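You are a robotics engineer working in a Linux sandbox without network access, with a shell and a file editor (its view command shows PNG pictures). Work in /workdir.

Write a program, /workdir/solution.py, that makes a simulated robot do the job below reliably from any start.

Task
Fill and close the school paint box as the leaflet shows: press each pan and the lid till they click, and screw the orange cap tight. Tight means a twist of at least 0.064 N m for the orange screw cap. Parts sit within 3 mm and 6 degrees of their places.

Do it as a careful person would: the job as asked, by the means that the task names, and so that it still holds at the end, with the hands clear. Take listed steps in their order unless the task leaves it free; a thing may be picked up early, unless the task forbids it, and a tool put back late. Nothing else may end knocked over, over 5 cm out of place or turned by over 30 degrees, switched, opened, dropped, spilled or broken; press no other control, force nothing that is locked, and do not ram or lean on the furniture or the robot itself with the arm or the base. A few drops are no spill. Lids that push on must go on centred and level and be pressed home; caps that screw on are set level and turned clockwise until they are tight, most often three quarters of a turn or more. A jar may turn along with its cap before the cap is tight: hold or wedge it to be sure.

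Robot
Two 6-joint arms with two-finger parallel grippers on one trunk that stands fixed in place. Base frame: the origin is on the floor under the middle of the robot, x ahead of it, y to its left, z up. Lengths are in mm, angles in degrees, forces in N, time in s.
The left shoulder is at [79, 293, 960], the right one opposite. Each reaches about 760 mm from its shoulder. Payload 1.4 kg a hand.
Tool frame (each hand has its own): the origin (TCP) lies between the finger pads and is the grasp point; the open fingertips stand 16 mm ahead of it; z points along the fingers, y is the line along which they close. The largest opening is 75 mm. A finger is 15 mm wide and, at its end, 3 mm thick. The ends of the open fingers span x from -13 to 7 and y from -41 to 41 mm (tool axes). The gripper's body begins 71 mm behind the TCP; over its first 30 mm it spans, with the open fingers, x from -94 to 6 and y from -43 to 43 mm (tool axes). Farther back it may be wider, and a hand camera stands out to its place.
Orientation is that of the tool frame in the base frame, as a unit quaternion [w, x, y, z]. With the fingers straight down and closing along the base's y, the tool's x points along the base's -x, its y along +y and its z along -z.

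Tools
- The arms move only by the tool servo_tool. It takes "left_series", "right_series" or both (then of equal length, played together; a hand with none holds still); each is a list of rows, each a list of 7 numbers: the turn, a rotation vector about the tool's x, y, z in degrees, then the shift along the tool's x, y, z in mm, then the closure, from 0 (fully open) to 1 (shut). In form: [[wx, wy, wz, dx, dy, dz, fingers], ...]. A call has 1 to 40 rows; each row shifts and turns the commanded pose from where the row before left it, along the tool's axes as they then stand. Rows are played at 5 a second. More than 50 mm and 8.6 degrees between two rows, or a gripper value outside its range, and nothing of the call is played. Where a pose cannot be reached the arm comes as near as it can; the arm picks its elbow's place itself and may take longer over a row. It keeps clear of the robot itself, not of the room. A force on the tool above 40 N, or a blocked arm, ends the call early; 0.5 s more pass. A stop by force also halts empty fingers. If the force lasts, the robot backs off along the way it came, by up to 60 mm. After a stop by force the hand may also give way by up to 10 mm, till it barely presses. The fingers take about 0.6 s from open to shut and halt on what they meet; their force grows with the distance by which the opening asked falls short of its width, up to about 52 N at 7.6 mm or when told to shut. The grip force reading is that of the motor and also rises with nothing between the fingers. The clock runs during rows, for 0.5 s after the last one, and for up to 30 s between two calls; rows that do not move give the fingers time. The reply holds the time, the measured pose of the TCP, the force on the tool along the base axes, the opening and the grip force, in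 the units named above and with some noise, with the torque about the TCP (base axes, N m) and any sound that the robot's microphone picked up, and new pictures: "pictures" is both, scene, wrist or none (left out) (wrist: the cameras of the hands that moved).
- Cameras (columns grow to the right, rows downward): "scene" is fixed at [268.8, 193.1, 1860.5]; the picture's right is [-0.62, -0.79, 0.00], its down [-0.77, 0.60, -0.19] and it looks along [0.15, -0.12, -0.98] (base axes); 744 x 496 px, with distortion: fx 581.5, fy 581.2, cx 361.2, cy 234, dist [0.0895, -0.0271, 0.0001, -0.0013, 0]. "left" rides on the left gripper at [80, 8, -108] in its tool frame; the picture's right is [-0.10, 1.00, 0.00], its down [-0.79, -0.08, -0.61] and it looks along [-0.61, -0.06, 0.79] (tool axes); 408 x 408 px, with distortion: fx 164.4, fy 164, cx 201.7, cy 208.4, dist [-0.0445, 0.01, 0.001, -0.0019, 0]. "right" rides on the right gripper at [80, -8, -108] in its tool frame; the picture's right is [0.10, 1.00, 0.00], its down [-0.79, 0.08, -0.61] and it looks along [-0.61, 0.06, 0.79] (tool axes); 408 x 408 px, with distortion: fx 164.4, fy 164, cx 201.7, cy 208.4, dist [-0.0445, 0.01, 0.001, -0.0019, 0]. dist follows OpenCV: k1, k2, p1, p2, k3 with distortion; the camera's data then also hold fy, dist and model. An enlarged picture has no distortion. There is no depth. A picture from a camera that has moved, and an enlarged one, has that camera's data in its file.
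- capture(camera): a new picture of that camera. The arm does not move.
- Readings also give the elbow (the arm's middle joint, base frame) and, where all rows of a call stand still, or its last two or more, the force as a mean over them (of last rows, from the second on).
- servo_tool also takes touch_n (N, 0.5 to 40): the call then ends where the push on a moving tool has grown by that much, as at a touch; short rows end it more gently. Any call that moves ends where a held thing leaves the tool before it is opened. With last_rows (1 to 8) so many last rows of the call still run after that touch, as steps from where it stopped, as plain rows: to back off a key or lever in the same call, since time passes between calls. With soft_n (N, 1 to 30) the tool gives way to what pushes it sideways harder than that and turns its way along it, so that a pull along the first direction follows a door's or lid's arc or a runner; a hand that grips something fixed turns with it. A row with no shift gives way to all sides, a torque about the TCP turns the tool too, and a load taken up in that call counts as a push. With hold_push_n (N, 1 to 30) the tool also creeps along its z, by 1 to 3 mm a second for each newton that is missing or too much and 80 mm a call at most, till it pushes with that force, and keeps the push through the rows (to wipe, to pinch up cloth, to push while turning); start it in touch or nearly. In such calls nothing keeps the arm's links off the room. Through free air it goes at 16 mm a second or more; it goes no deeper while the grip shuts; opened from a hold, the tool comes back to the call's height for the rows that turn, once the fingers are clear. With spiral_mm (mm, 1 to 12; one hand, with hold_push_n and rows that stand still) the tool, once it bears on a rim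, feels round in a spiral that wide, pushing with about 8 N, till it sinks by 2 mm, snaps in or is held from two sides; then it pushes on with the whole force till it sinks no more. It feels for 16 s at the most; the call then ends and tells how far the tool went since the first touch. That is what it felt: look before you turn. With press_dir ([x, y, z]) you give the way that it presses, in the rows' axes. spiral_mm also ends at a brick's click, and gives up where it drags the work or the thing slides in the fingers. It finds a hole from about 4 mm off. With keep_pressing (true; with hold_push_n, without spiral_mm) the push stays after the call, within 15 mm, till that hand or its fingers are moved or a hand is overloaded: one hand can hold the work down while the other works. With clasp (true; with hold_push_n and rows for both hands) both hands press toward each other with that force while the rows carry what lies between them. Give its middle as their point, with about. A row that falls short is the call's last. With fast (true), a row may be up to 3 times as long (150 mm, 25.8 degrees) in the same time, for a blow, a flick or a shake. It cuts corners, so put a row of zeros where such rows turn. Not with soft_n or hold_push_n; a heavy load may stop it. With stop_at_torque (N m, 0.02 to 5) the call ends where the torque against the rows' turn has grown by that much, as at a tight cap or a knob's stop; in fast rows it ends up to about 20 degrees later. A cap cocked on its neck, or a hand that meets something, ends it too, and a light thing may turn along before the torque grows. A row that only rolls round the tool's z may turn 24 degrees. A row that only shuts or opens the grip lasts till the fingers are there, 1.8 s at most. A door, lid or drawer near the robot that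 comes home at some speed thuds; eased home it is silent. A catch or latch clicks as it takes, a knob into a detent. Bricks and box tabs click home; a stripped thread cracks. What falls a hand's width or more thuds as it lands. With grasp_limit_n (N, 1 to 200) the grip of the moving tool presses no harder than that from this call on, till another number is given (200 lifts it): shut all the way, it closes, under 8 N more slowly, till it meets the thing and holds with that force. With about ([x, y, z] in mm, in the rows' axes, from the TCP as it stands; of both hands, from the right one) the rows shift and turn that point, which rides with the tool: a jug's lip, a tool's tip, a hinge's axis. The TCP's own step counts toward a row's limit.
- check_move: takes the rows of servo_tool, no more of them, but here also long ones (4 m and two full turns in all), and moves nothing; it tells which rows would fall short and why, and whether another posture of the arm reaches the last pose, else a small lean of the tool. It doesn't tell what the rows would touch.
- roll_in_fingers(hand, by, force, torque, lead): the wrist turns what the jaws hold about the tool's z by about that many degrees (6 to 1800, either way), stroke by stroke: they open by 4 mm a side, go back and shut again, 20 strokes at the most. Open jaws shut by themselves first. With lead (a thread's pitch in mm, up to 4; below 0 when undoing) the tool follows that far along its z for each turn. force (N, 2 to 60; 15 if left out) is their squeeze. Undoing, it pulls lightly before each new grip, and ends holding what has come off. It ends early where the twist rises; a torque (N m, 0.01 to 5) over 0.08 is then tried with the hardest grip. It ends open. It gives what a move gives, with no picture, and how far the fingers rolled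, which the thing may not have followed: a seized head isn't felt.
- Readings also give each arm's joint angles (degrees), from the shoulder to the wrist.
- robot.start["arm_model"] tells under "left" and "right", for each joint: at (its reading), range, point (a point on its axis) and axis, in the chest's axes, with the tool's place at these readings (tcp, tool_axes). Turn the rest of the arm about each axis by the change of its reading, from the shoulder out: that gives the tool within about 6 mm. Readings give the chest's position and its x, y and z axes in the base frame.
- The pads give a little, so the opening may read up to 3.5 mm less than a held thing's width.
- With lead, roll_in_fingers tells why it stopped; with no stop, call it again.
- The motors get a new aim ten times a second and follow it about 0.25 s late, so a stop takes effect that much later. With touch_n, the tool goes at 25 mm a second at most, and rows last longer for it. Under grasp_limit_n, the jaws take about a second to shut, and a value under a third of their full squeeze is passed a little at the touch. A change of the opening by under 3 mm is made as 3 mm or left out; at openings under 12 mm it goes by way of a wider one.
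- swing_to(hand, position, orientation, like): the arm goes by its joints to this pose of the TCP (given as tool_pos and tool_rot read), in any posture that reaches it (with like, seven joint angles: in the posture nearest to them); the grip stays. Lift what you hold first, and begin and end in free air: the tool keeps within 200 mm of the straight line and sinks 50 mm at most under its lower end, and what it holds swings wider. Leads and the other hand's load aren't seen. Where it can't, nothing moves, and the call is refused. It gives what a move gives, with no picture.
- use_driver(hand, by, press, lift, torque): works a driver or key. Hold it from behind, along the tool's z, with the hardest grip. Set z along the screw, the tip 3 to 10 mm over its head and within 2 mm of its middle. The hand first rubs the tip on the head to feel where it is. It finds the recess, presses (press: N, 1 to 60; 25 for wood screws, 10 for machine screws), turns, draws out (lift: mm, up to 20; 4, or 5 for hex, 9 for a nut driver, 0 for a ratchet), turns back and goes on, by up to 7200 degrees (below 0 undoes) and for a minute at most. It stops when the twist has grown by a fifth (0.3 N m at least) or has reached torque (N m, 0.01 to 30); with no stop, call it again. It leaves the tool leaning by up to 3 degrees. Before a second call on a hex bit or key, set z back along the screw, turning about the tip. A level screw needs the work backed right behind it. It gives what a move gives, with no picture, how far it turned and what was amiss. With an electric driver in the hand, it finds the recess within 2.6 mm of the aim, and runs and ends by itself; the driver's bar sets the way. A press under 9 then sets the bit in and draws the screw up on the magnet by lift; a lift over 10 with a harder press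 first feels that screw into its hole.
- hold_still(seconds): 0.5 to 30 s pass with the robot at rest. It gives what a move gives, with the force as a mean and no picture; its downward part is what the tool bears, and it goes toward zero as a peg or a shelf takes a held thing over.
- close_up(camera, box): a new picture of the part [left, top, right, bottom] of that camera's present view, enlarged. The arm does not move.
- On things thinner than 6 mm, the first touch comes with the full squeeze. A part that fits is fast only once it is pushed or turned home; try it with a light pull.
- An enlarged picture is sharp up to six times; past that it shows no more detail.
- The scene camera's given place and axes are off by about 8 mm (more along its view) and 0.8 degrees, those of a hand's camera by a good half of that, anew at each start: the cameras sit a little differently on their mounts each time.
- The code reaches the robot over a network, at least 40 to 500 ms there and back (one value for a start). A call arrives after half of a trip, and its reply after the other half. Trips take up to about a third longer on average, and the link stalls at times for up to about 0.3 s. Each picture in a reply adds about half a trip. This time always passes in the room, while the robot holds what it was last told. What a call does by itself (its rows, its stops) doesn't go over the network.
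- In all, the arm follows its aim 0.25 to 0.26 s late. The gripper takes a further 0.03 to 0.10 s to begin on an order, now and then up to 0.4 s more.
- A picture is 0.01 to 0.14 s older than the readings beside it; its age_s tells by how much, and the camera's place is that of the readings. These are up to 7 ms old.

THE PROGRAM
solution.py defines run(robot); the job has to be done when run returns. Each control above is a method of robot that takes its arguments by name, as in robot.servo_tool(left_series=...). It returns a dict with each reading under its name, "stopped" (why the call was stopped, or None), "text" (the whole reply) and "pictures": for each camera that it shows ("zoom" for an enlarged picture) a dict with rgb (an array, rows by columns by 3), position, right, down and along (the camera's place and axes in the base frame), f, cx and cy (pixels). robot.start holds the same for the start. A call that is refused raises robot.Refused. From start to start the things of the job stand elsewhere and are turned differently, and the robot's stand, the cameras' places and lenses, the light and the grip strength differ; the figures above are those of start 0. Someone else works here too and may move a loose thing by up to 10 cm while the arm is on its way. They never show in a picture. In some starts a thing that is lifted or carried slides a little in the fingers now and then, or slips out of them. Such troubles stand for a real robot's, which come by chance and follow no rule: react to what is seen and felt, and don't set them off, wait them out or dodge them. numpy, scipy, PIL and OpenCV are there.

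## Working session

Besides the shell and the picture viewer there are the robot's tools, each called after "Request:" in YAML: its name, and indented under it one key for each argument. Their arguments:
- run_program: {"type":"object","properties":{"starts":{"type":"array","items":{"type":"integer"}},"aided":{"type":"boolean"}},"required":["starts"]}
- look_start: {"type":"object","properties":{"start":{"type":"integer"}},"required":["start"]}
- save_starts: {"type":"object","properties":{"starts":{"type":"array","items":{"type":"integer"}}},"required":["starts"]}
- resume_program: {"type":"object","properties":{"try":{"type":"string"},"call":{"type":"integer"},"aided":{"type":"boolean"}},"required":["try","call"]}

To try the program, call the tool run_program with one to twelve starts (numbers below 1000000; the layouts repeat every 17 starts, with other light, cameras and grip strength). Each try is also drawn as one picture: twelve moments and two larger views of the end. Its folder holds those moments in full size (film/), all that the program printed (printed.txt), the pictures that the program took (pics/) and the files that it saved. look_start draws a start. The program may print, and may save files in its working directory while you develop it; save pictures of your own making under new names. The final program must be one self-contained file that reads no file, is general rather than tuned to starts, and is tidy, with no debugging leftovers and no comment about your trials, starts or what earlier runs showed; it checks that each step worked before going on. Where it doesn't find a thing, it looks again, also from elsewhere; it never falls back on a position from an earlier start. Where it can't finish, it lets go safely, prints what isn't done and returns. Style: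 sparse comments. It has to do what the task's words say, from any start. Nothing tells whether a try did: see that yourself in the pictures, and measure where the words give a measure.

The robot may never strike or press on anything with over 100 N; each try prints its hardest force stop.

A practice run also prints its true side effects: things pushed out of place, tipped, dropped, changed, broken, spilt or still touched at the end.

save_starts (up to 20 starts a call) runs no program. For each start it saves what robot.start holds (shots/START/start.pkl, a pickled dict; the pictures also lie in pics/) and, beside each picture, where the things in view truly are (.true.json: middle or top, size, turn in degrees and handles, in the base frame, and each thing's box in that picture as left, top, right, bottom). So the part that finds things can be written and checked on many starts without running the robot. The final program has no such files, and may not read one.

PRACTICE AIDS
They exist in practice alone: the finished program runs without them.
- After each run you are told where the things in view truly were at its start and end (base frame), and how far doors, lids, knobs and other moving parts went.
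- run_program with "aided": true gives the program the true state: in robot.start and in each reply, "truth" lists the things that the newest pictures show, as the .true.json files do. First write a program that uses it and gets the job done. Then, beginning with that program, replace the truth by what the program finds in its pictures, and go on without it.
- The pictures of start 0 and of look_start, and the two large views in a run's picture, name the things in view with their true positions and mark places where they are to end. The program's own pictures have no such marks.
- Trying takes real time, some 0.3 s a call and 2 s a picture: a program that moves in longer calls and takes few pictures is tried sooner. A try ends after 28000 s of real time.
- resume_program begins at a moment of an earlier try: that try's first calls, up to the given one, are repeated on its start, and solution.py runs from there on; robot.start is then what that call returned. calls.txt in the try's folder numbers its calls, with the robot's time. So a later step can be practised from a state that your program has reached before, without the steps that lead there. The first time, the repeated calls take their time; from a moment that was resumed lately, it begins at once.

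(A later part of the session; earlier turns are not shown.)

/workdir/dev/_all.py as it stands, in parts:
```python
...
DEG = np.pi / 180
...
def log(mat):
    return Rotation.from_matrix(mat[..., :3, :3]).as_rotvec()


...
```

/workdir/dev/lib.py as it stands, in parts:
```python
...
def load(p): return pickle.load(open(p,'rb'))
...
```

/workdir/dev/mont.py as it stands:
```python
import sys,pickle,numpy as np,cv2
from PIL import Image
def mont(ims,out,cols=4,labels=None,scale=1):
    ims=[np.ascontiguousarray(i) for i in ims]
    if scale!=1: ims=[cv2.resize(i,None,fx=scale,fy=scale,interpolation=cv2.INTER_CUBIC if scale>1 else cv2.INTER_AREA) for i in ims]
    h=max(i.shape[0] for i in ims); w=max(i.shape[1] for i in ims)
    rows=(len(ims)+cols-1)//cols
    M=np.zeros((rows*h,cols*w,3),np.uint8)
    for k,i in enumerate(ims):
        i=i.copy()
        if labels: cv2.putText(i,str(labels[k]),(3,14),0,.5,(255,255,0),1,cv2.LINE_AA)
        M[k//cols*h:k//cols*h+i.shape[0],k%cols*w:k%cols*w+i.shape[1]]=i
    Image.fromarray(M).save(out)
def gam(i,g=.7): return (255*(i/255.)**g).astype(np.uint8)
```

```bash
cd /workdir && cat src/50_arm.py
```

```text
# ---------------------------------------------------------------- one arm

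STIFFNESS = np.array([80e3, 80e3, 80e3, 10e3, 10e3, 10e3])  # N mm per radian
JOINT_LOW, JOINT_HIGH = np.array([[-100, -25, 25, -76, -75, -113], [100, 100, 160, 76, 75, 113]]) * DEG
# The corners of the gripper's body and of its camera, and how far each has to stay from the middle of the trunk.
BULK = np.r_[corners((-96, -46, -105), (8, 46, -66)), corners((80, -20, -124), (101, 20, -99))]
KEEP_OFF = np.repeat((175.0, 152.0), 8)


def camera_pose(pic):
    axes = Rotation.from_matrix(np.transpose([pic["right"], pic["down"], pic["along"]]))
    return pose(axes.as_matrix(), pic["position"])


def between(a, b, shares):
    step, shares = gap(a, b), np.asarray(shares)[:, None]
    return pose(Rotation.from_rotvec(shares * step[3:]).as_matrix() @ a[:3, :3], a[:3, 3] + shares * step[:3])


def rows_between(hand, a, b):
    """The fewest rows that lead straight from one joint command to another."""
    for n in itertools.count(1):
        qs = np.linspace(a, b, n + 1)
        tools = chain(hand, qs)[0]
        steps = inv(tools[:-1]) @ tools[1:]
        shifts, turns = steps[:, :3, 3], log(steps) / DEG
        if norm(shifts).max() < 49 and norm(turns).max() < 8.5:
            return list(zip(qs[1:], np.c_[turns, shifts]))


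class Arm:
    """Moves and looks with one arm. Poses given to it are true ones, in the box's frame.

    To the shared list clicks it adds 1 for each catch that it hears take, and -1 for each that lets go.
    """

    def __init__(self, robot, hand, box, clicks):
        self.robot, self.hand, self.clicks = robot, hand, clicks
        self.note(robot.start)
        self.aim, self.asked = self.q, self.opening
        self.goal, self.trim, self.adrift, self.parked = self.q, np.zeros(6), True, False
        self.cal = Calibration(hand, box, inv(self.read) @ camera_pose(robot.start["pictures"][hand]))

    def note(self, reply):
        w, x, y, z = reply[self.hand + "_tool_rot"]
        self.read = pose(Rotation.from_quat([x, y, z, w]).as_matrix(), reply[self.hand + "_tool_pos"])
        self.q = joints(self.hand, self.read)[0]
        self.opening = reply[self.hand + "_gripper_width"]
        self.reply = reply
        self.listen(reply)

    def listen(self, reply):
        heard = " ".join(line for line in reply["text"].splitlines() if line.startswith("heard"))
        self.clicks += [1 if sound == "snap" else -1 for sound, _ in itertools.groupby(re.findall("snap|pop", heard))]

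    def clicked_since(self, count):
        return self.clicks[count:][-1:] == [1]

    @property
    def tool(self):
        return self.cal.tool(self.q)

    def room(self, tool):
        """Joint readings for tool poses, and the margin to the arm's limits (mm or degrees; below 0: out of reach)."""
        q, spare = self.cal.joints(tool)
        bulk = apply(chain(self.hand, q)[0], BULK)[..., :2]
        trunk = (norm(np.maximum(abs(bulk) - (0, 260), 0)) - KEEP_OFF).min(-1)
        return q, np.min([np.minimum(q - JOINT_LOW, JOINT_HIGH - q).min(-1) / DEG, spare, trunk], 0)

    def play(self, qs, opening=None, may_stop=False, **options):
        """Runs through these joint commands, one a row. If it may stop, returns why it did, or None."""
        self.asked = self.asked if opening is None else opening
        closure = float(np.clip(1 - self.asked / OPEN, 0, 1))
        path = [row for a, b in zip([self.aim, *qs], qs) for row in rows_between(self.hand, a, b)]
        for part in batches(path, 40):
            rows = [[*step.round(5).tolist(), closure] for _, step in part]
            self.note(self.robot.servo_tool(**{self.hand + "_series": rows}, **options))
            self.aim = part[-1][0]
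            misses = np.array(re.findall(r"short by ([\d.]+) mm and ([\d.]+) deg", self.reply["text"]), float)
            self.adrift |= misses.size > 0
            stop = self.reply["stopped"] or ("out of reach" if (misses > 6).any() else None)
            if stop:
                self.aim, self.goal, self.trim, self.adrift = self.q, self.q, np.zeros(6), True
                if may_stop:
                    return stop
                raise Setback(stop)
        return None

    def anchor(self):
        """Sets the commanded pose outright: at the start and after a stop it is known only roughly."""
        x, y, z, w = Rotation.from_matrix(self.read[:3, :3]).as_quat().tolist()
        with contextlib.suppress(self.robot.Refused):
            reply = self.robot.swing_to(hand=self.hand, position=self.read[:3, 3].tolist(), orientation=[w, x, y, z],
                                        like=self.reply[self.hand + "_joint angles"])
            self.aim, self.goal, self.trim, self.adrift = self.q, self.q, np.zeros(6), False
            self.note(reply)

    def follow(self, qs, opening=None, rest=1, **options):
        self.goal = qs[-1]
        return self.play(np.r_[qs, [qs[-1]] * rest].reshape(-1, 6) + self.trim if rest else qs + self.trim,
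                         opening, **options)

    def line(self, start, end, pace):
        step = gap(start, end)
        n = int(max(norm(step[:3]) / pace, norm(step[3:]) / (7 * DEG))) + 1
        return self.cal.joints(between(start, end, np.arange(1, n + 1) / n))[0]

    def slide(self, *tools, pace=20, **options):
        """Goes straight from pose to pose, by pace mm a row."""
        stops = (self.cal.tool(self.goal),) + tools
        return self.follow(np.concatenate([self.line(a, b, pace) for a, b in zip(stops, stops[1:])]), **options)

    def settle(self, within=0.7, tries=3):
        """Makes up for what the soft joints fall short of their goal."""
        before = np.inf
        for _ in range(tries):
            distance, angle = norm(gap(self.tool, self.cal.tool(self.goal)).reshape(2, 3))
            if distance < within and angle < 0.8 * DEG:
                break
            if distance > max(18, before - 4):
                self.goal, self.trim = self.q, np.zeros(6)
                raise Setback("something holds the arm up")
            self.trim, before = self.trim + min(0.8, 14 / distance) * (self.goal - self.q), distance
            self.follow([self.goal])

    def nudge(self, step):
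        """Adds a small step to all commands that follow."""
        tool = self.cal.tool(self.goal)
        self.trim = self.trim + self.cal.joints(moved(tool, step))[0] - self.cal.joints(tool)[0]

    def load(self, force, at, moment=(0, 0, 0)):
        """How far beyond its goal each joint must be sent for the tool to push with this force at a point."""
        wrench = np.r_[force, moment + np.cross(at - self.cal.tool(self.goal)[:3, 3], force)]
        return jacobian(self.hand, self.goal).T @ wrench / STIFFNESS

    def press(self, at, forces):
        """Pushes down at a point, harder and harder, until something clicks."""
        goal, trim, count = self.goal, self.trim, len(self.clicks)
        for force in forces:
            self.goal = goal
            self.trim = trim + self.load(-force * Z, at)
            self.follow([goal], rest=2, may_stop=True)
            if self.clicked_since(count):
                break
        self.goal, self.trim = self.q, np.zeros(6)

    def dip(self, height, depth=0.0):
        """Rises by height and sinks slowly to depth below the goal: then friction acts alike each time."""
        tool = self.cal.tool(self.goal)
        levels = np.r_[np.multiply(height, (0.5, 1, 1))[:3 * (height > 0)], np.arange(height - 1.5, -depth, -1.5), -depth]
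        self.follow(self.cal.joints(pose(tool[:3, :3], tool[:3, 3] + np.outer(levels, Z)))[0])

    def touch_down(self):
        for _ in range(6):
            height = self.tool[2, 3]
            self.slide(raised(self.cal.tool(self.goal), -5), pace=2.6)
            if height - self.tool[2, 3] < 2.5:
                break

    def let_go(self, opening, push=0.7):
        """Takes all strain but a light push out of the arm, so that it drags nothing along, and opens the fingers."""
        self.goal = self.q
        self.trim = self.load(-push * Z, self.tool[:3, 3])
        self.follow([self.goal], rest=0, may_stop=True)
        for _ in range(3):
            self.grip(opening, 2, may_stop=True)
            if self.opening > opening - 1.5:
                break
        self.trim = np.zeros(6)

    def rise(self, height, **options):
        self.slide(backed(self.cal.tool(self.goal), height), pace=12, **options)

    def grip(self, opening, rows=1, **options):
        return self.play([self.aim] * rows, opening, **options)

    def look(self, points=None, margin=0.0):
        """An enlarged picture that holds the points, or the whole view."""
        lens, box = self.robot.start["pictures"][self.hand], np.array([0, 0, 408, 408])
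        if points is not None:
            local = apply(inv(self.cal.camera(self.q)), np.reshape(points, (-1, 3)))
            depth = np.maximum(local[:, 2:], 20)
            flat = np.clip(local[:, :2] / depth, -1.5, 1.5)
            uv = flat * (1 + lens["dist"][0] * (flat ** 2).sum(1, keepdims=True)) * lens["f"] + (lens["cx"], lens["cy"])
            pad = margin * lens["f"] / depth * (1 + (flat ** 2).sum(1, keepdims=True))
            low, high = np.clip((uv - pad).min(0), 0, 408), np.clip((uv + pad).max(0), 0, 408)
            half = np.clip((high - low).max() / 2, 34, 204)
            middle = np.clip((low + high) / 2, half, 408 - half)
            box = np.r_[middle - half, middle + half]
        reply = self.robot.close_up(camera=self.hand, box=[int(b) for b in box])
        self.listen(reply)
        pic = reply["pictures"]["zoom"]
        q = joints(self.hand, camera_pose(pic) @ inv(self.cal.seat))[0]
        view = View(pic, self.cal.camera(q))
        view.q, view.arm, view.tool, view.opening = q, self, self.cal.tool(q), self.opening
        view.block_fingers(view.tool, self.opening)
        return view

    def travel(self, tool, terrain, carried=None, opening=None, above=35.0):
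        """Goes to a pose in free air. An empty hand that is stopped on the way rises and sets out once more."""
        self.cal.unpin()
        for last in (carried is not None, True):
            if self.adrift:
                self.anchor()
            self.trim = np.zeros(6)
            if not self.follow(self.route(tool, terrain, carried, opening, above), opening, may_stop=not last):
                return
            self.slide(moved(self.tool, (25, 0, 50)), may_stop=True)

    def route(self, tool, terrain, carried, opening, above):
        """The way by the joints to a pose, with the shoulder raised to stay above everything."""
        end = self.cal.joints(tool)[0]
        rough = self.cal.tool(self.goal + np.linspace(0, 1, 30)[:, None] * (end - self.goal))
        steps = gap(rough[:-1], rough[1:])
        n = int(np.maximum(norm(steps[:, :3]) / 40, norm(steps[:, 3:]) / (8 * DEG)).sum()) + 2
        qs = self.goal + np.linspace(0, 1, n + 1)[:, None] * (end - self.goal)
        points = hand_points(max(self.asked, opening or 0))
        points = points if carried is None else np.r_[points, carried]
        swept = apply(self.cal.tool(qs), points)
        clear = terrain.clearance(swept)
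        way = np.r_[0, np.cumsum(norm(np.diff(swept, axis=0)).max(1))]
        wanted = np.minimum(above, np.minimum(clear[0] + 0.5 * way, clear[-1] + 0.5 * (way[-1] - way)))
        lift = np.maximum(wanted - clear, 0)
        lift[1:-1] = np.maximum(lift, 0.6 * ndimage.maximum_filter1d(lift, 3))[1:-1]
        qs[:, 1] -= lift / np.maximum(norm(chain(self.hand, qs)[0][:, :2, 3] - arm_root(self.hand)[:2]) - 60, 120)
        return qs[1:]

    def vantages(self, target, distance, terrain, slant=20.0, above=25.0):
        """Tool poses that see the target slant degrees off the fingers' direction, their lines of sight and costs."""
        yaw, tilt = np.meshgrid(np.arange(-135, 136, 15), np.arange(-30, 46, 7.5))
        turns = facing(yaw.ravel(), tilt.ravel())
        spot = self.cal.seat[:3, 3] + distance * (rot(Y, -slant * DEG) @ Z)
        tools = pose(turns, target - turns @ spot)
        q, margin = self.room(tools)
        good = (margin > 0) & (terrain.clearance(apply(tools, hand_points(self.asked))) > above)
        sight = unit(target - (tools @ self.cal.seat)[:, :3, 3])
        return tools[good], sight[good], abs(q - self.goal).max(-1)[good] / (300 * DEG) + 1.2 * np.exp(-margin[good] / 10)

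    def find_fingers(self):
        """Learns the camera's seat from the open fingers in its picture."""
        mount = self.cal.mount()
        view = self.look(apply(self.tool, finger_sections(OPEN)[:, :3].reshape(-1, 3)), 6)
        view.cam, view.clear[2:-2, 2:-2] = mount, 1
        shift = carry_over(view.eye, np.zeros(3))
        outline = finger_outline(OPEN)
        fit = Fit(lambda *_: outline, [view], np.eye(4), shift @ np.diag(sigmas(5, 0.4) ** 2) @ shift.T,
                  (8, 6, 4, 3, 2, 1, 0.7, 0.5))
        if fit.share > 0.65:
            self.cal.add_mount(inv(fit.pose) @ mount, shift.T @ fit.info @ shift / 2)
        return fit.share > 0.65

    def find_box(self, view, edges, learn=True):
        """Corrects the view's camera pose by the box's edges in it. Returns whether they were found."""
        shift = carry_over(view.eye, np.zeros(3))
        doubt = shift @ self.cal.doubt(view.q) @ shift.T
        fit = Fit(lambda *_: edges, [view], np.eye(4), 4 * doubt, (4, 3, 2, 1, 1))
        if fit.share < 0.85 and fit.count > 150:
            for start in box_guesses(view, 50, 2.0)[:3]:
                wide = Fit(lambda *_: edges, [view], start, 9 * doubt + np.diag(sigmas(4, 1) ** 2), (8, 6, 4, 2, 1, 1), np.eye(4))
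                fit = max(fit, wide, key=lambda f: f.support)
        view.fit = fit
        if fit.share < (0.5 if norm(fit.pose[:3, 3]) < 8 else 0.75) or fit.support < 60:
            return False
        shift = carry_over(view.eye, fit.pose[:3, 3])
        view.cam = inv(fit.pose) @ view.cam
        if learn and fit.share > 0.7:
            self.cal.add_camera(view.q, view.cam, shift.T @ fit.info @ shift)
        view.tool = view.cam @ inv(self.cal.mount())
        return True
```

```bash
cd /workdir && ls runs/039_start217 runs/039_start217/film | head -40; grep -n "" runs/039_start217/calls.txt | awk -F'[ :]+' '1' | sed -n '1255,1300p' | cut -c1-220; cat dev/v6.py
```

```text
runs/039_start217:
calls.txt
film
film.png
log.pkl
parts.pkl
pics
printed.txt
solution.py
trace.txt

runs/039_start217/film:
00_0s.png
01_58s.png
02_119s.png
03_222s.png
04_357s.png
05_552s.png
06_801s.png
07_990s.png
08_1217s.png
09_1577s.png
10_1944s.png
11_2301s.png
1255:1255 1997.4 s close_up
1256:1256 1998.1 s close_up
1257:1257 1999.9 s servo_tool
1258:1258 2001.0 s swing_to
1259:1259 2003.3 s servo_tool
1260:1260 2003.7 s close_up
1261:1261 2004.4 s close_up
1262:1262 2008.4 s servo_tool
1263:1263 2008.8 s close_up
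1264:1264 2009.4 s close_up
1265:1265 2011.4 s servo_tool
1266:1266 2011.8 s close_up
1267:1267 2012.4 s close_up
1268:1268 2019.0 s servo_tool
1269:1269 2023.0 s servo_tool
1270:1270 2023.4 s close_up
1271:1271 2025.5 s servo_tool
1272:1272 2026.8 s servo_tool
1273:1273 2028.2 s servo_tool
1274:1274 2029.5 s servo_tool
1275:1275 2030.0 s close_up
1276:1276 2032.1 s servo_tool
1277:1277 2033.5 s servo_tool
1278:1278 2033.9 s close_up
1279:1279 2035.8 s servo_tool
1280:1280 2038.5 s servo_tool
1281:1281 2038.9 s close_up
1282:1282 2042.1 s servo_tool
1283:1283 2043.5 s servo_tool
1284:1284 2044.8 s servo_tool
1285:1285 2045.2 s close_up
1286:1286 2045.9 s close_up
1287:1287 2047.7 s servo_tool
1288:1288 2049.2 s servo_tool
1289:1289 2051.5 s servo_tool
1290:1290 2053.5 s servo_tool
1291:1291 2054.9 s servo_tool
1292:1292 2056.2 s servo_tool
1293:1293 2056.6 s close_up
1294:1294 2057.3 s close_up
1295:1295 2059.1 s servo_tool
1296:1296 2060.7 s servo_tool
1297:1297 2063.0 s servo_tool
1298:1298 2065.0 s servo_tool
1299:1299 2066.4 s servo_tool
1300:1300 2067.7 s servo_tool
from lib import *
L=load(glob.glob('runs/'+sys.argv[1])[0]+'/log.pkl'); ims=[]
idx=list(map(int,sys.argv[2:]))
for i in idx:
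    l=L[i]; im=gam(cv2.imdecode(l['jpg'],1)[...,::-1].copy()); im=cv2.resize(im,None,fx=2,fy=2,interpolation=cv2.INTER_CUBIC)
    for u in l.get('uv',[])[::2]:
        if abs(u).max()<2000: cv2.circle(im,tuple(((u*2+.5)*16).round().astype(int).tolist()),16,(255,0,0),-1,cv2.LINE_AA,4)
    ims.append(im)
Image.fromarray(np.vstack([np.hstack(r+[0*r[0]]*(2-len(r))) for r in batches(ims,2)])).save('pics/a.png')
```

View /workdir/runs/039_start217/film.png

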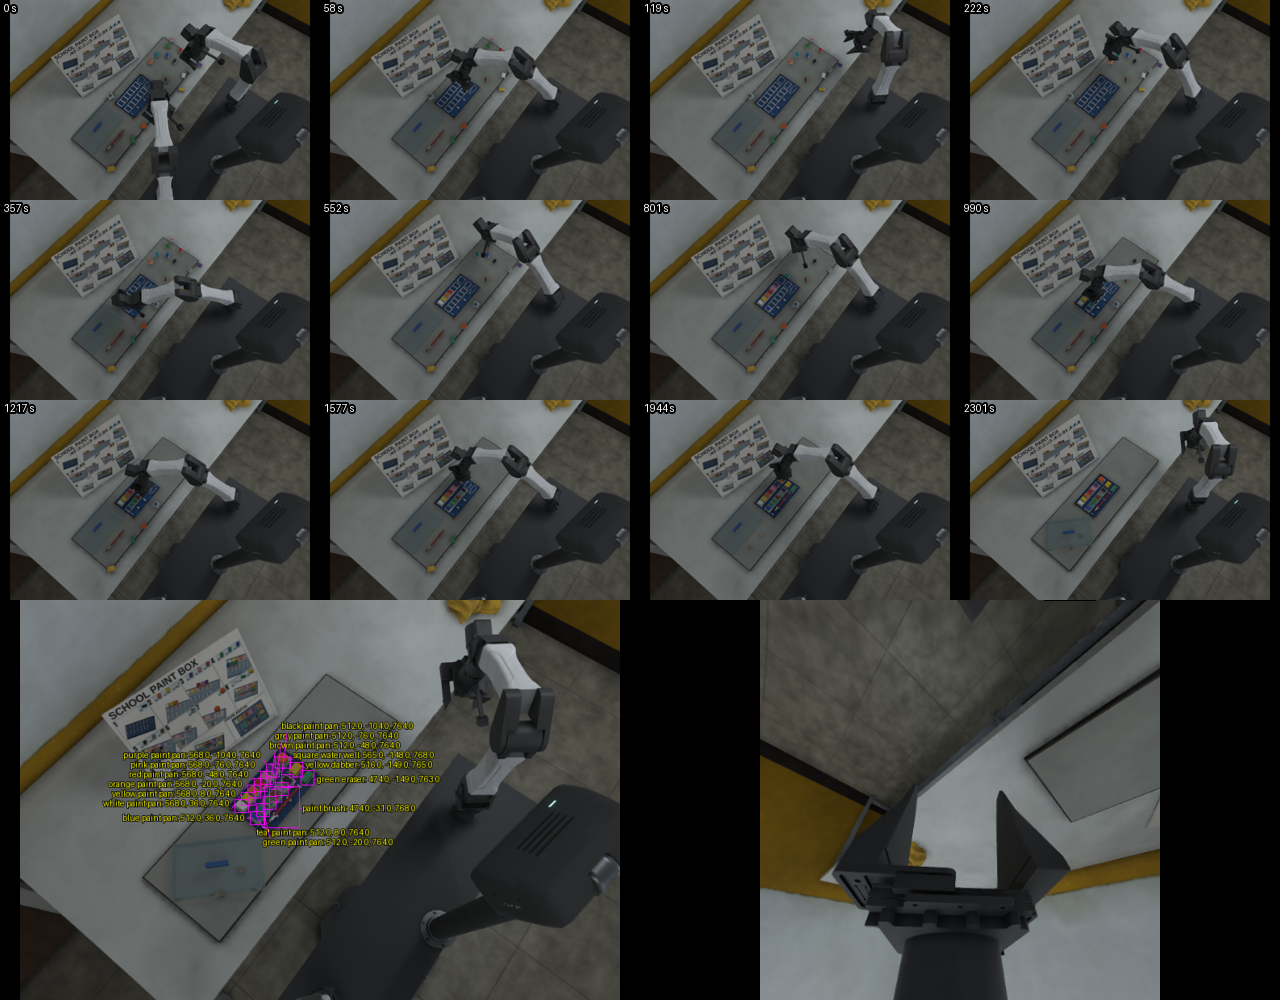

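```bash
cd /workdir && cat > dev/e1.py <<'E'
from lib import *
L=load(sys.argv[1]+'/log.pkl')
for i in range(int(sys.argv[2]),int(sys.argv[3])):
    l=L[i]
    s=f"{i} {l['time']:.0f} {l['tag'][:22]:22} q {np.round(l['q']/DEG,1)} tool {l['tool'][:3,3].round(1)}"
    if 'check_hold' in l['tag']: T=l['tool']@l['pose']; s+=f" part {T[:3,3].round(1)} {(log(T)/DEG).round(1)}"
    print(s)
E
python dev/e1.py runs/039_start217 463 480; python dev/v6.py 039_start217 467 468
```

```text
463 2023 find<take              q [-10.3  37.1  90.7  20.2   6.4 -12. ] tool [ 27.3 283.6  84.9]
464 2030 find<take              q [-10.3  40.7  89.   18.6   7.  -12.8] tool [ 35.3 283.3  66.1]
465 2034 find<take              q [-10.3  42.   89.1  17.6   7.  -12.9] tool [ 35.7 283.   56.4]
466 2038 check_hold<take        q [-10.9  33.1  90.3  27.6   7.2 -12.9] tool [  7.1 283.8 109.6] part [ 11.  284.1  72.9] [ 0.6  2.6 -0.5]
467 2045 check_hold<bring       q [-42.   52.   55.9  46.5  21.2 -42.2] tool [-31.5  23.4 115.3] part [-25.8  23.4  78.8] [0.  0.1 0.2]
468 2045 sight_box<<genexpr>    q [-42.   52.   55.8  46.5  21.2 -42.2] tool [-31.6  23.4 115.3]
469 2056 check_hold<bring       q [-42.2  52.3  55.2  46.6  21.2 -41.9] tool [-31.   21.1 116.3] part [-25.1  21.1  79.8] [-0.  -0.1 -0.1]
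470 2056 sight_box<<genexpr>    q [-42.2  52.3  55.2  46.6  21.2 -41.9] tool [-31.   21.1 116.3]
471 2068 check_hold<bring       q [-42.   49.3  60.9  44.1  21.  -42. ] tool [-38.6  28.5 114.7] part [-32.9  28.4  78.2] [-0.1  0.1 -0.1]
472 2068 sight_box<<genexpr>    q [-42.   49.3  60.9  44.1  21.  -42. ] tool [-38.6  28.5 114.7]
473 2079 check_hold<bring       q [-42.   52.2  54.8  47.3  21.1 -42.3] tool [-31.   22.4 118.6] part [-25.1  22.3  82.1] [-0.2  0.   0.4]
474 2079 sight_box<<genexpr>    q [-42.   52.2  54.8  47.3  21.1 -42.3] tool [-31.   22.4 118.6]
475 2090 check_hold<bring       q [-42.   51.   56.9  46.   21.1 -41.9] tool [-32.6  24.2 118.5] part [-26.7  24.1  82.1] [-0.2 -0.2  0. ]
476 2090 sight_box<<genexpr>    q [-42.   51.   56.9  46.   21.1 -41.9] tool [-32.6  24.2 118.5]
477 2102 check_hold<bring       q [-42.   49.8  59.5  44.6  21.  -41.9] tool [-36.2  26.5 117. ] part [-30.6  26.3  80.6] [-0.3 -0.2 -0.2]
478 2102 sight_box<<genexpr>    q [-42.   49.8  59.5  44.6  21.  -41.9] tool [-36.2  26.5 117. ]
479 2113 check_hold<bring       q [-42.1  53.1  53.3  47.7  21.2 -42. ] tool [-28.6  20.2 117. ] part [-23.1  20.1  80.6] [ 0.  -0.1 -0.1]
```

View /workdir/pics/a.png

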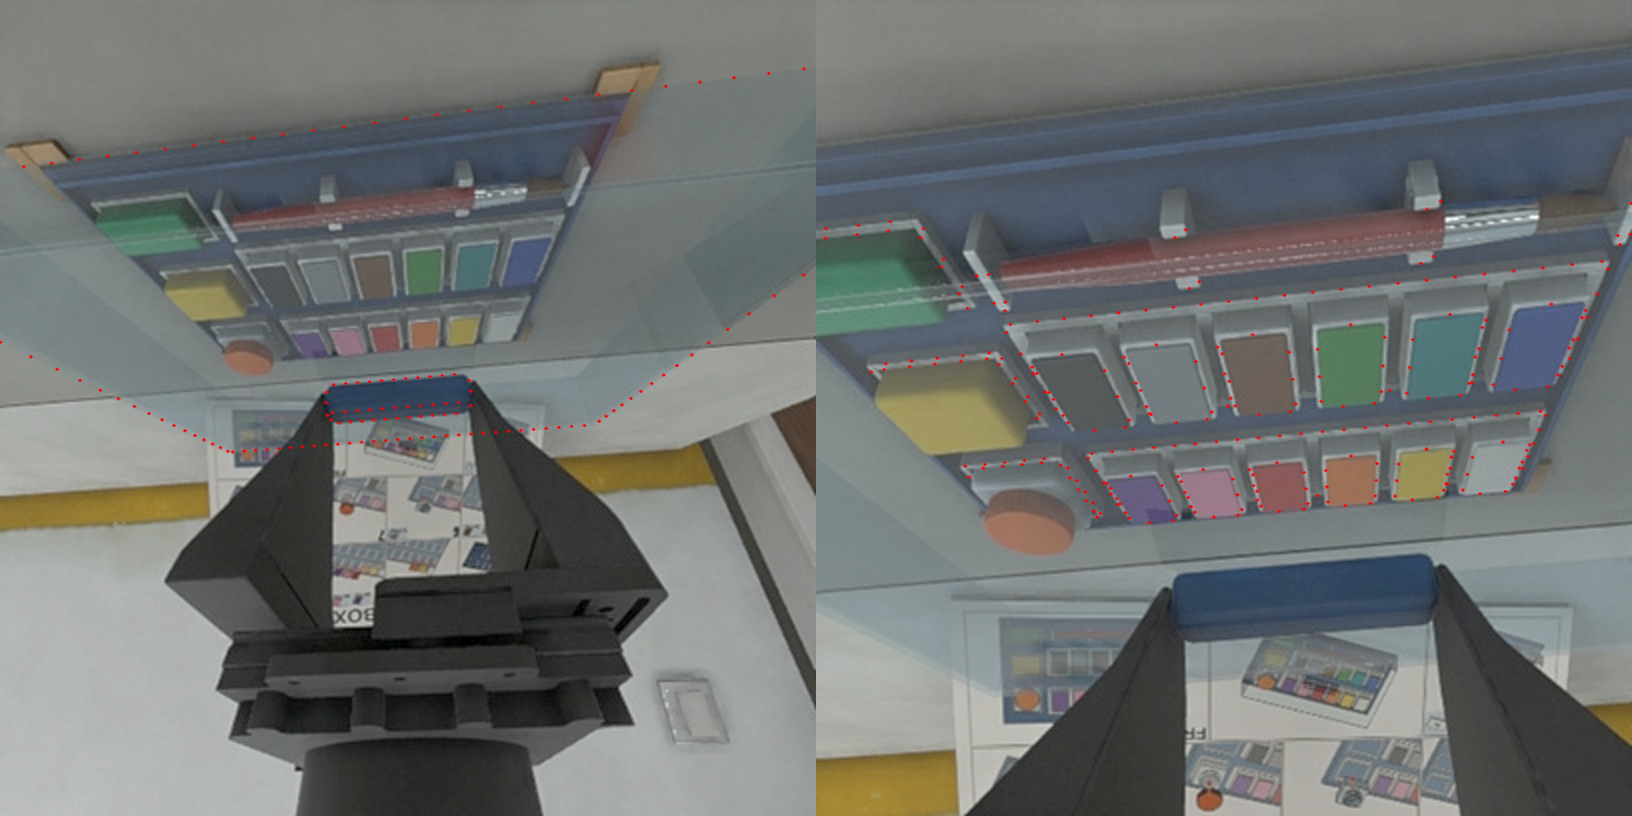

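```bash
cd /workdir && cat src/15_calib.py && sed -n '/def chain/,$p' src/10_geom.py
```

```text
# ---------------------------------------------------------------- self-calibration

class Calibration:
    """Where an arm's tool and camera truly are in the box's frame, learnt from what the camera sees.

    The unknowns are the box's pose, the joints' offsets, their sag and the camera's seat.
    For fine work in one posture, a patch takes up what they leave unexplained.
    """

    SPREAD = np.r_[sigmas((30, 30, 15), (0.3, 0.3, 2)), np.multiply((0.4, 0.5, 0.5, 3, 3, 3), DEG),
                   np.multiply((0, 0.05, 0.05, 0.1, 0.1, 0), DEG / 100) + 1e-9, sigmas(4, 0.6)]
    DROOP = np.multiply((0, -0.45, 0.5, 0, 0, 0), DEG)
    SAG = np.multiply((0, 0.17, -0.1, 0.52, 0.61, 0), DEG / 100)
    LEAN = np.multiply((0, 0, 0, 0, 0.6, 0), DEG)
    PLAY = sigmas(0.8, 0.13)

    def __init__(self, hand, box, seat):
        self.hand, self.box, self.seat = hand, box, seat
        self.values, self.spread = np.zeros(24), np.diag(self.SPREAD ** 2)
        self.sightings, self.seat_info = [], np.zeros((6, 6))
        self.seat_sum, self.patch = np.zeros(6), np.eye(4)

    def slack(self, q, values):
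        tool, axes, points = chain(self.hand, q)
        weight = apply(tool, [[-40.0, 0, -100]])
        lever = (np.cross(weight - points, -Z) * axes).sum(-1)
        return self.DROOP + values[6:12] + (self.SAG + values[12:18]) * lever

    @staticmethod
    def give(values):
        return 3.5 * abs(values[9]) / DEG

    def base(self, values):
        return self.patch @ inv(moved(self.box, self.LEAN + values[:6]))

    def tool(self, q, values=None):
        values = self.values if values is None else values
        return self.base(values) @ chain(self.hand, q + self.slack(q, values), self.give(values))[0]

    def mount(self, values=None):
        return moved(self.seat, (self.values if values is None else values)[18:])

    def camera(self, q, values=None):
        return self.tool(q, values) @ self.mount(values)

    def joints(self, tool):
        """The joint readings at which the tool truly has this pose, and how much farther the arm may stretch."""
        give = self.give(self.values)
        q, stretch = joints(self.hand, inv(self.base(self.values)) @ tool, give)
        return q - self.slack(q, self.values), FULL_STRETCH - max(12, 0.8 * give) - stretch

    def slopes(self, q):
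        here = self.camera(q)
        return np.stack([gap(here, self.camera(q, self.values + 1e-5 * e)) / 1e-5 for e in np.eye(24)], -1)

    def doubt(self, q):
        """Covariance of the camera's pose at these joint readings."""
        slopes = self.slopes(q)
        return slopes @ self.spread @ slopes.T + np.diag(self.PLAY ** 2)

    def pin(self, q, camera):
        patch = camera @ inv(self.camera(q)) @ self.patch
        self.patch = pose(exp(log(patch)), patch[:3, 3])

    def unpin(self):
        self.patch = np.eye(4)

    def add_camera(self, q, camera, info):
        self.sightings.append((q, camera, np.linalg.solve(np.eye(6) + info * self.PLAY ** 2, info)))
        self.solve()

    def add_mount(self, mount, info):
        self.seat_info = self.seat_info + info
        self.seat_sum = self.seat_sum + info @ gap(self.seat, mount)
        self.solve()

    def solve(self):
        self.unpin()
        for _ in range(2 if len(self.sightings) < 8 else 1):
            info, pull = np.diag(self.SPREAD ** -2.0), -self.values / self.SPREAD ** 2
            info[18:, 18:] += self.seat_info
            pull[18:] += self.seat_sum - self.seat_info @ self.values[18:]
            if self.sightings:
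                q, seen, trust = map(np.array, zip(*self.sightings))
                slopes, miss = self.slopes(q), gap(self.camera(q), seen)
                if len(q) > 4:
                    trust = trust / (1 + np.einsum("ni,nij,nj->n", miss, trust, miss) / 30)[:, None, None]
                info += np.einsum("nia,nij,njb->ab", slopes, trust, slopes, optimize=True)
                pull += np.einsum("nia,nij,nj->a", slopes, trust, miss)
            scale = np.outer(self.SPREAD, self.SPREAD)
            self.spread = np.linalg.inv(info * scale) * scale
            self.values = self.values + self.spread @ pull


def carry_over(frm, to):
    """Turns a small step of a rigid thing, given at one point, into its step at another point."""
    out = np.eye(6)
    out[:3, 3:] = np.cross(np.eye(3), to - frm).T
    return out
def chain(hand, q, give=0.0):
    """Tool pose in the base frame, with each joint's axis and a point on it.

    Near full stretch the wrist falls short of what the joints say, the more so the greater give is.
    """
    q = np.moveaxis(np.asarray(q, float), -1, 0)
    spin = rot(Z, q[0])
    out, across = spin[..., 0], spin[..., 1]

    def link(length, from_up):
        return length * (np.sin(from_up)[..., None] * out + np.cos(from_up)[..., None] * Z)

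    shoulder = arm_root(hand) + 20 * out
    elbow = shoulder + link(UPPER_ARM, q[1])
    span = elbow + link(FOREARM, q[1] + q[2] - ELBOW_BEND) - shoulder
    wrist = shoulder + span - unit(span) * give ** 2 / 4 / (FULL_STRETCH - norm(span))[..., None]
    centre = wrist + link(WRIST, q[1] + q[2] + q[3])
    pitched = spin @ rot(Y, q[1] + q[2] + q[3] - np.pi)
    turn = pitched @ rot(X, q[4]) @ DOWN @ rot(Z, q[5])
    axes = np.stack([Z + 0 * out, across, across, across, pitched[..., 0], turn[..., 2]], -2)
    points = np.stack([shoulder - 20 * out, shoulder, elbow, wrist, centre, centre], -2)
    return pose(turn, centre + turn @ TOOL_OFFSET), axes, points


def jacobian(hand, q):
    tool, axes, points = chain(hand, q)
    lever = np.cross(axes, tool[..., None, :3, 3] - points)
    return np.swapaxes(np.concatenate([lever, axes], -1), -1, -2)


def joints(hand, tool, give=0.0):
    """Joint angles for tool poses in the base frame, and how far the arm is stretched."""
    turn = tool[..., :3, :3]
    w = tool[..., :3, 3] - turn @ TOOL_OFFSET - arm_root(hand)
    spin = np.arctan2(w[..., 1], w[..., 0])
    local = rot(Z, -spin) @ turn
    pitch = np.arctan2(local[..., 0, 2], -local[..., 2, 2])
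    sway = np.arcsin(np.clip(local[..., 1, 2], -1, 1))
    ahead = np.cos(pitch)[..., None] * local[..., 0, :] + np.sin(pitch)[..., None] * local[..., 2, :]
    roll = np.arctan2(ahead[..., 1], -ahead[..., 0])
    r = np.hypot(w[..., 0], w[..., 1]) - 20 - WRIST * np.sin(pitch)
    h = w[..., 2] + WRIST * np.cos(pitch)
    spare = FULL_STRETCH - np.hypot(r, h)
    stretch = FULL_STRETCH - (spare + np.sign(spare) * np.sqrt(np.maximum(spare ** 2 - give ** 2, 0))) / 2
    bend = np.arccos(np.clip((stretch ** 2 - UPPER_ARM ** 2 - FOREARM ** 2) / (2 * UPPER_ARM * FOREARM), -1, 1))
    lift = np.arctan2(r, h) - np.arctan2(FOREARM * np.sin(bend), UPPER_ARM + FOREARM * np.cos(bend))
    elbow = bend + ELBOW_BEND
    return np.stack([spin, lift, elbow, np.pi - lift - elbow - pitch, sway, roll], -1), stretch
```

```bash
cd /workdir && cat src/55_grasp.py src/57_steps.py src/58_plan.py
```

```text
# ---------------------------------------------------------------- ways to hold a part

PAD = np.array([(x, 0, z) for z in np.arange(TIP - 0.5, 3, -1.0) for x in np.arange(-16, 6, 1.0)
                if np.interp(-z, -FINGER[:, 0], FINGER[:, 1]) < x < 5])
NIP = np.array([0, 0, TIP - 4.5])
TURN_STEP = 7.5
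YAWS, TILTS = np.arange(-180, 180, 15), np.arange(-37.5, 53, TURN_STEP)
RESTS = turned_up(np.r_[np.eye(3), -np.eye(3)], 15)  # row 6 * yaw + face


def tightness(clearance):
    return np.where(clearance > 1, 2 * np.exp(-(np.maximum(clearance, 1) - 1) / 1.5), np.inf)


def settling(shape, up):
    """For directions in a part's frame that point up: the face that ends on top, and a cost for the fall onto it."""
    reach = np.sort(abs(up) / shape.half, -1)
    axis = (abs(up) / shape.half).argmax(-1)
    face = axis + 3 * (np.take_along_axis(up, axis[..., None], -1)[..., 0] < 0)
    slope, tall = reach[..., 1] / reach[..., 2], shape.half[axis] / shape.half.min()
    gentle = (slope < 0.56) & (tall < 2.7) & (abs(up) @ shape.half < shape.half[axis] + 12.5)
    return face, np.where(gentle, 3 * slope + 0.5 * (tall - 1), np.inf), slope < 0.01


class Grasps:
    """Tool poses in a part's frame that pinch its body, with the width held and a cost for a poor hold.

    The stances are the pairs of a grasp and a tilt of the hand with which the part can be put on flat ground.
    """

    def __init__(self, shape):
        rows = [row for face in shape.pieces[0].faces() for row in self.pinches(shape, *face)]
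        self.tools, self.widths, self.costs = map(np.array, zip(*rows))
        self.kinds = np.array([np.argmax(angle_between(RESTS, rest, shape.turns) < DEG) for rest in RESTS], np.uint8)
        hands, holds = facing(0, TILTS), inv(self.tools)
        turns = hands @ holds[:, None, :3, :3]
        face, fall, level = settling(shape, turns[..., 2, :])
        hull = np.concatenate(shape.hulls)
        lowest = np.concatenate([(apply(some, hull) @ hands[:, 2].T).min(1) for some in batches(holds, 300)])
        cost = fall + tightness((hand_points(30) @ hands[:, 2].T).min(0) - lowest)
        self.grasp, self.tilt = pairs = np.nonzero(np.isfinite(cost))
        self.stance_costs, self.level = cost[pairs].astype(np.float32), level[pairs]
        faces, nearest = face[pairs], np.zeros(len(self.grasp), int)
        for k in range(6):
            nearest[faces == k] = k + 6 * np.einsum("pij,rij->pr", turns[pairs][faces == k], RESTS[k::6]).argmax(1)
        self.rests = self.kinds[(nearest + 6 * YAWS[:, None] // 15) % len(RESTS)]

    @staticmethod
    def pinches(shape, axis, width, flat):
        close, u, v = np.roll(np.eye(3), -axis, 0)
        spots = [0 * X] + [way * k for way in (u, v, -u, -v) for k in abs(way) @ flat - np.arange(-1, 8, 1.5) if k > 1]
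        sides = (1,) if (shape.turns @ close @ close).min() < -0.99 else (1, -1)
        hand = hand_points(width)
        for side, angle in itertools.product(sides, np.arange(0, 360, TURN_STEP) * DEG):
            ahead = rot(close, angle) @ u
            turn = np.c_[np.cross(side * close, ahead), side * close, ahead]
            for spot in spots + [-ahead * k for k in (-3, 2, 5, 8, 11)]:
                pad = (PAD - NIP) @ turn.T + spot
                touch = np.clip((flat - abs(pad)).min(1) / 2 + 0.5, 0, 1)
                middle = touch @ pad / max(touch.sum(), 1)
                cost = 3 * max(0, 1 - touch.sum() / min(90, 2 * (flat @ u) * (flat @ v))) + norm(middle[:2]) / 8
                if cost < 2.6:
                    tool = pose(turn, shape.pieces[0].centre + spot - turn @ NIP)
                    points = apply(tool, hand)
                    if not any((abs(points - piece.centre) < piece.half + (1, 1, 3)).all(1).any() for piece in shape.solids[1:]):
                        yield tool, width, cost


grasps_of = functools.cache(Grasps)


def way_out(tool):
    """The direction nearest to straight up in which the open fingers can leave a part."""
    closing = tool[..., :3, 1]
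    return unit(Z - closing * closing[..., 2:])


def backed(tool, distance):
    return pose(tool[..., :3, :3], tool[..., :3, 3] + distance * way_out(tool))


def strain(arm, tools, widths, terrain, gaps, spare=0.0):
    """The cost of having the tool at these poses: infinite if out of reach or if the hand does not fit in.

    The hand has to fit with the jaws opened past the widths by each of the gaps but the last, which is only wished for.
    """
    layout = tools.shape[:-2]
    tools, widths = tools.reshape(-1, 4, 4), np.broadcast_to(widths, layout).ravel()
    cost = np.full(len(tools), np.inf)
    for width in np.unique(widths):
        hands = [hand_points(min(width + extra, OPEN)) for extra in gaps]
        for some in batches(np.flatnonzero((widths == width) & (tools[:, 2, 2] < -0.5)), 500):
            margin = arm.room(tools[some])[1] - spare
            some, margin = some[margin > 0], margin[margin > 0]
            *needed, wished = (terrain.clearance(apply(tools[some], hand)) for hand in hands)
            cost[some] = (tightness(np.min(needed, 0)) + np.minimum(tightness(wished) / 2, 1.2) + 2 * np.exp(-margin / 5)
                          + 2 * (1 + tools[some, 2, 2]) + 4 * abs(tools[some, 2, 1]))
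    return cost.reshape(layout)


# ---------------------------------------------------------------- the leaflet's steps

# goal: the part's pose in the box; depth: how far it goes into its place; grip: the squeeze that it is held with.
Step = collections.namedtuple("Step", "name shape goal depth grip")
ACROSS = rot(Z, np.pi / 2)
STEPS = [Step(colour + " pan", PAN, pose(ACROSS, (x, y, 12.5)), 5, 40)
         for colour, (x, y) in zip(PAINTS, itertools.product(PAN_ROWS, PAN_COLUMNS))]
STEPS += [Step("water well", WELL, pose(None, (39, -88, 16.5)), 9.2, 25),
          Step("cap", CAP, pose(None, (39, -88, 30)), 6.5, 15),
          Step("brush", BRUSH, pose(rot(X, -np.pi / 2), (BRUSH_LINE, 28, 16.4)), 8, 15),
          Step("eraser", ERASER, pose(ACROSS, (-51, -88, 11.4)), 5, 15),
          Step("dabber", DABBER, pose(ACROSS, (-9, -88, 13)), 6, 8),
          Step("lid", LID, pose(None, (0, 0, 26.3)), 3.3, 50)]
CLICKING = (PAN, LID)


# ---------------------------------------------------------------- planning transfers

TRANSFER = 3.5  # the cost of picking a part up once more
# place: the part's pose; grasp: the tool's pose in its frame; hold: its pose in tool axes once it is pinched.
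Pick = collections.namedtuple("Pick", "cost arm place grasp hold width")


def slant(tools, shape=None):
    """The cost of fitting a part in with the hand leaning, when the camera sees the box at a flat angle."""
    return (np.arccos(np.clip(-tools[..., 2, 2], -1, 1)) / DEG / (25 if shape is LID else 30)) ** 3


def free_spots(terrain, shape, near, most=14):
    """Places on the board with room to put a part down, beginning with those nearest to a point."""
    room = int(norm(np.sort(shape.half)[1:])) + 7
    spots = grid(BOARD[0] + min(room, 85), BOARD[1] - (room, min(room, 85)), 0, 6.0).reshape(-1, 3)
    spots = spots[terrain.widened(room).at(spots) < 1]
    spots, kept = spots[np.argsort(norm(spots - near))], []
    while len(spots) and len(kept) < most:
        kept.append(spots[0])
        spots = spots[norm(spots - spots[0]) > 35 + 4 * len(kept)]
    return np.reshape(kept, (-1, 3))


class Plan:
    """The cheapest chain of transfers that takes a part to its goal.

    On the way the part may be put down on the board, to be turned over or taken up by the other hand.
    togo holds the cost that remains from each free spot and way of resting there.
    """

    def __init__(self, arms, terrain, shape, goal, shunned):
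        self.arms, self.shape, self.grasps = arms, shape, grasps_of(shape)
        self.terrain, self.roomy, self.goals = terrain, terrain.widened(3), goal @ pose(shape.turns)
        ground = Terrain(np.maximum(terrain.height, shunned.height))
        self.spots = free_spots(ground, shape, apply(inv(arms[0].cal.box), [(430, 0, 752)])[0])
        grasps, turns = self.grasps, facing(YAWS[:, None], TILTS)
        tools = self.goals[:, None] @ grasps.tools
        self.finish = np.array([(strain(arm, tools, grasps.widths, terrain, (1, 7), 2) + slant(tools, shape)).min(0) for arm in arms])
        tools = pose(turns, self.spots[:, None, None] + 16 * Z - turns @ NIP)
        hands = np.stack([strain(arm, tools, grasps.widths.max(), self.roomy, (10, 16), 6) for arm in arms], 1).astype(np.float32)
        self.togo, level = np.full((len(self.spots), len(RESTS)), np.inf, np.float32), grasps.level
        for _ in range(4):
            put = np.full((len(arms), len(grasps.grasp)), np.inf)
            for hand, togo in zip(hands, self.togo):
                put = np.minimum(put, (hand[..., grasps.tilt] + togo[grasps.rests]).min(1))
            self.onward = self.best_for_grasps(put + grasps.stance_costs)
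            held = (np.minimum(self.finish, self.onward) + grasps.costs + TRANSFER)[:, grasps.grasp] + grasps.stance_costs
            for hand, togo in zip(hands, self.togo):
                taken = (hand[..., grasps.tilt[level]] + held[:, None, level].astype(np.float32)).min(0)
                np.minimum.at(togo, grasps.rests[:, level].ravel(), taken.ravel())

    def best_for_grasps(self, costs):
        best = np.full(self.finish.shape, np.inf)
        for row, values in zip(best, costs):
            np.minimum.at(row, self.grasps.grasp, values)
        return best

    def first_grasp(self, place, direct=True, shun=()):
        """The best way to pick the part up, with less room to spare if need be."""
        later = (np.minimum(self.finish, self.onward) if direct else self.onward) + self.grasps.costs
        for margin in (3, 1, 0):
            pick = self.pick(place, self.terrain.widened(margin), later, shun)
            if np.isfinite(pick.cost):
                return pick
        raise Setback("no hand can take the part to its place")

    def pick(self, place, terrain, later, shun):
        """Where the part is hard to get at, the hand may come in a little askew. It shuns the grasps that failed."""
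        grasps, places, options = self.grasps, place @ pose(self.shape.turns), []
        square = places[:, None] @ grasps.tools
        for twist, lean in itertools.product((0, -5, 5, -10, 10), (0, -2.5, 2.5)):
            turns = rot(Z, twist * DEG) @ square[..., :3, :3] @ rot(Y, lean * DEG)
            tools = pose(turns, square[..., :3, 3] + (square[..., :3, :3] - turns) @ NIP)
            now = np.array([strain(arm, tools, grasps.widths, terrain, (0, 7, 14)) for arm in self.arms])
            costs = now + later[:, None] + abs(twist) / 8
            for arm, failed in shun:
                costs[self.arms.index(arm)] += 0.5 + 2.5 * np.exp(-(norm(turns - failed[:3, :3]).max(-1) / 0.4) ** 2)
            best = side, turn, k = np.unravel_index(costs.argmin(), costs.shape)
            options.append(Pick(costs[best], self.arms[side], places[turn], inv(places[turn]) @ tools[turn, k],
                                inv(grasps.tools[k]), grasps.widths[k]))
            if len(options) == 1 and now[best] < 3.5 and np.isfinite(costs[best]):
                break
        return min(options, key=lambda option: option.cost)

    def to_goal(self, arm, hold, width):
        """The cost of taking the held part to its goal, and its pose there."""
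        tools = self.goals @ inv(hold)
        costs = strain(arm, pose(None, Z) @ tools, width, self.terrain, (0, 7), -3) + slant(tools, self.shape)
        return costs.min(), self.goals[costs.argmin()]

    def to_spot(self, part):
        """The cost of going on by way of the board, and the held part's pose as it is put down there."""
        arm, hold, width = part.holder, part.hold, part.width
        closing = hold[1, :3]
        turns = RESTS[:, None] @ rot(closing, np.arange(-45, 46, TURN_STEP) * DEG)
        face, fall, _ = settling(self.shape, turns[..., 2, :])
        rest, lean = np.nonzero((face == np.arange(len(RESTS))[:, None] % 6) & np.isfinite(fall) & (abs(turns @ closing)[..., 2] < 0.3))
        turns = turns[rest, lean]
        heights = -(turns[:, 2] @ np.concatenate(self.shape.hulls).T).min(1)
        places = pose(turns, self.spots[:, None] + heights[:, None] * Z)
        costs = strain(arm, places @ inv(hold), width, self.roomy, (0, 10, 16), 2) + fall[rest, lean]
        costs += np.minimum(self.togo[:, self.grasps.kinds[rest]], 99)
        if not np.isfinite(costs).any():
            return np.inf, part.pose
        return costs.min(), places[np.unravel_index(costs.argmin(), costs.shape)]
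```

```bash
cd /workdir && cat > dev/e2.py <<'E'
from lib import *
for run in sorted(sys.argv[1:]):
    if not os.path.exists(run+'/log.pkl'): continue
    L=load(run+'/log.pkl'); q=np.array([l['q'] for l in L])/DEG
    k=np.argsort(q[:,2])[:3]
    lid=[l['q'][2]/DEG for l in L if l.get('step')=='lid']
    print(run[5:],[(round(q[i,2]),L[i]['hand'][0],L[i]['tag'][:12]) for i in k],'lid',np.round(lid[:1]),[l['hand'] for l in L if l.get('step')=='lid'][:1])
E
python dev/e2.py runs/039* runs/038*
```

```text
038_start186 [(32, 'l', 'sight_box<se'), (32, 'l', 'seat_view<se'), (33, 'l', 'sight_box<se')] lid [67.] ['left']
038_start187 [(30, 'r', 'sight_box<of'), (30, 'r', 'check_hold<o'), (31, 'r', 'check_hold<o')] lid [64.] ['left']
038_start188 [(26, 'l', 'sight_box<se'), (26, 'l', 'seat_view<se'), (31, 'l', 'sight_box<<g')] lid [66.] ['left']
038_start190 [(44, 'r', 'sight_box<sc'), (44, 'r', 'scan<survey'), (47, 'r', 'scan<survey')] lid [] []
038_start191 [(36, 'l', 'sight_box<<g'), (36, 'l', 'check_hold<b'), (42, 'r', 'check_hold<b')] lid [51.] ['left']
038_start192 [(33, 'r', 'sight_box<<g'), (33, 'r', 'check_hold<b'), (34, 'l', 'find<take')] lid [82.] ['left']
038_start193 [(32, 'l', 'seat_view<se'), (32, 'l', 'sight_box<se'), (39, 'l', 'check_hold<o')] lid [56.] ['left']
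038_start194 [(29, 'l', 'find<take'), (32, 'l', 'find<take'), (35, 'l', 'find<take')] lid [56.] ['left']
038_start195 [(33, 'l', 'check_hold<b'), (33, 'l', 'sight_box<<g'), (36, 'r', 'sight_box<se')] lid [50.] ['left']
038_start196 [(25, 'l', 'sight_box<<g'), (25, 'l', 'check_hold<b'), (40, 'r', 'sight_box<<g')] lid [43.] ['left']
038_start197 [(36, 'r', 'find<take'), (36, 'l', 'check_hold<t'), (36, 'r', 'find<take')] lid [101.] ['left']
038_start200 [(21, 'l', 'sight_box<of'), (21, 'l', 'check_hold<o'), (22, 'l', 'check_hold<o')] lid [21.] ['left']
039_start204 [(22, 'l', 'find<take'), (31, 'r', 'check_hold<o'), (31, 'r', 'sight_box<of')] lid [55.] ['left']
039_start205 [(30, 'l', 'sight_box<se'), (30, 'l', 'seat_view<se'), (33, 'l', 'check_hold<b')] lid [66.] ['left']
039_start206 [(30, 'r', 'find<take'), (31, 'r', 'sight_box<se'), (31, 'r', 'seat_view<se')] lid [56.] ['left']
039_start207 [(41, 'l', 'find<take'), (47, 'r', 'views_of<ins'), (48, 'l', 'find<take')] lid [] []
039_start208 [(37, 'r', 'check_hold<b'), (37, 'r', 'sight_box<<g'), (38, 'l', 'check_hold<b')] lid [48.] ['left']
039_start209 [(36, 'r', 'sight_box<<g'), (36, 'r', 'check_hold<b'), (38, 'r', 'check_hold<o')] lid [84.] ['left']
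039_start210 [(37, 'l', 'sight_box<<g'), (37, 'l', 'check_hold<b'), (38, 'l', 'find<take')] lid [56.] ['left']
039_start211 [(32, 'l', 'find<take'), (36, 'l', 'check_hold<o'), (36, 'l', 'sight_box<of')] lid [57.] ['left']
039_start215 [(38, 'l', 'sight_box<<g'), (38, 'l', 'check_hold<b'), (38, 'l', 'sight_box<of')] lid [54.] ['left']
039_start216 [(32, 'l', 'sight_box<se'), (32, 'l', 'seat_view<se'), (38, 'l', 'sight_box<of')] lid [77.] ['left']
039_start217 [(34, 'r', 'check_hold<t'), (35, 'r', 'find<take'), (35, 'l', 'check_hold<b')] lid [] []
039_start219 [(38, 'r', 'check_hold<b'), (38, 'r', 'sight_box<<g'), (41, 'r', 'check_hold<b')] lid [57.] ['left']
```

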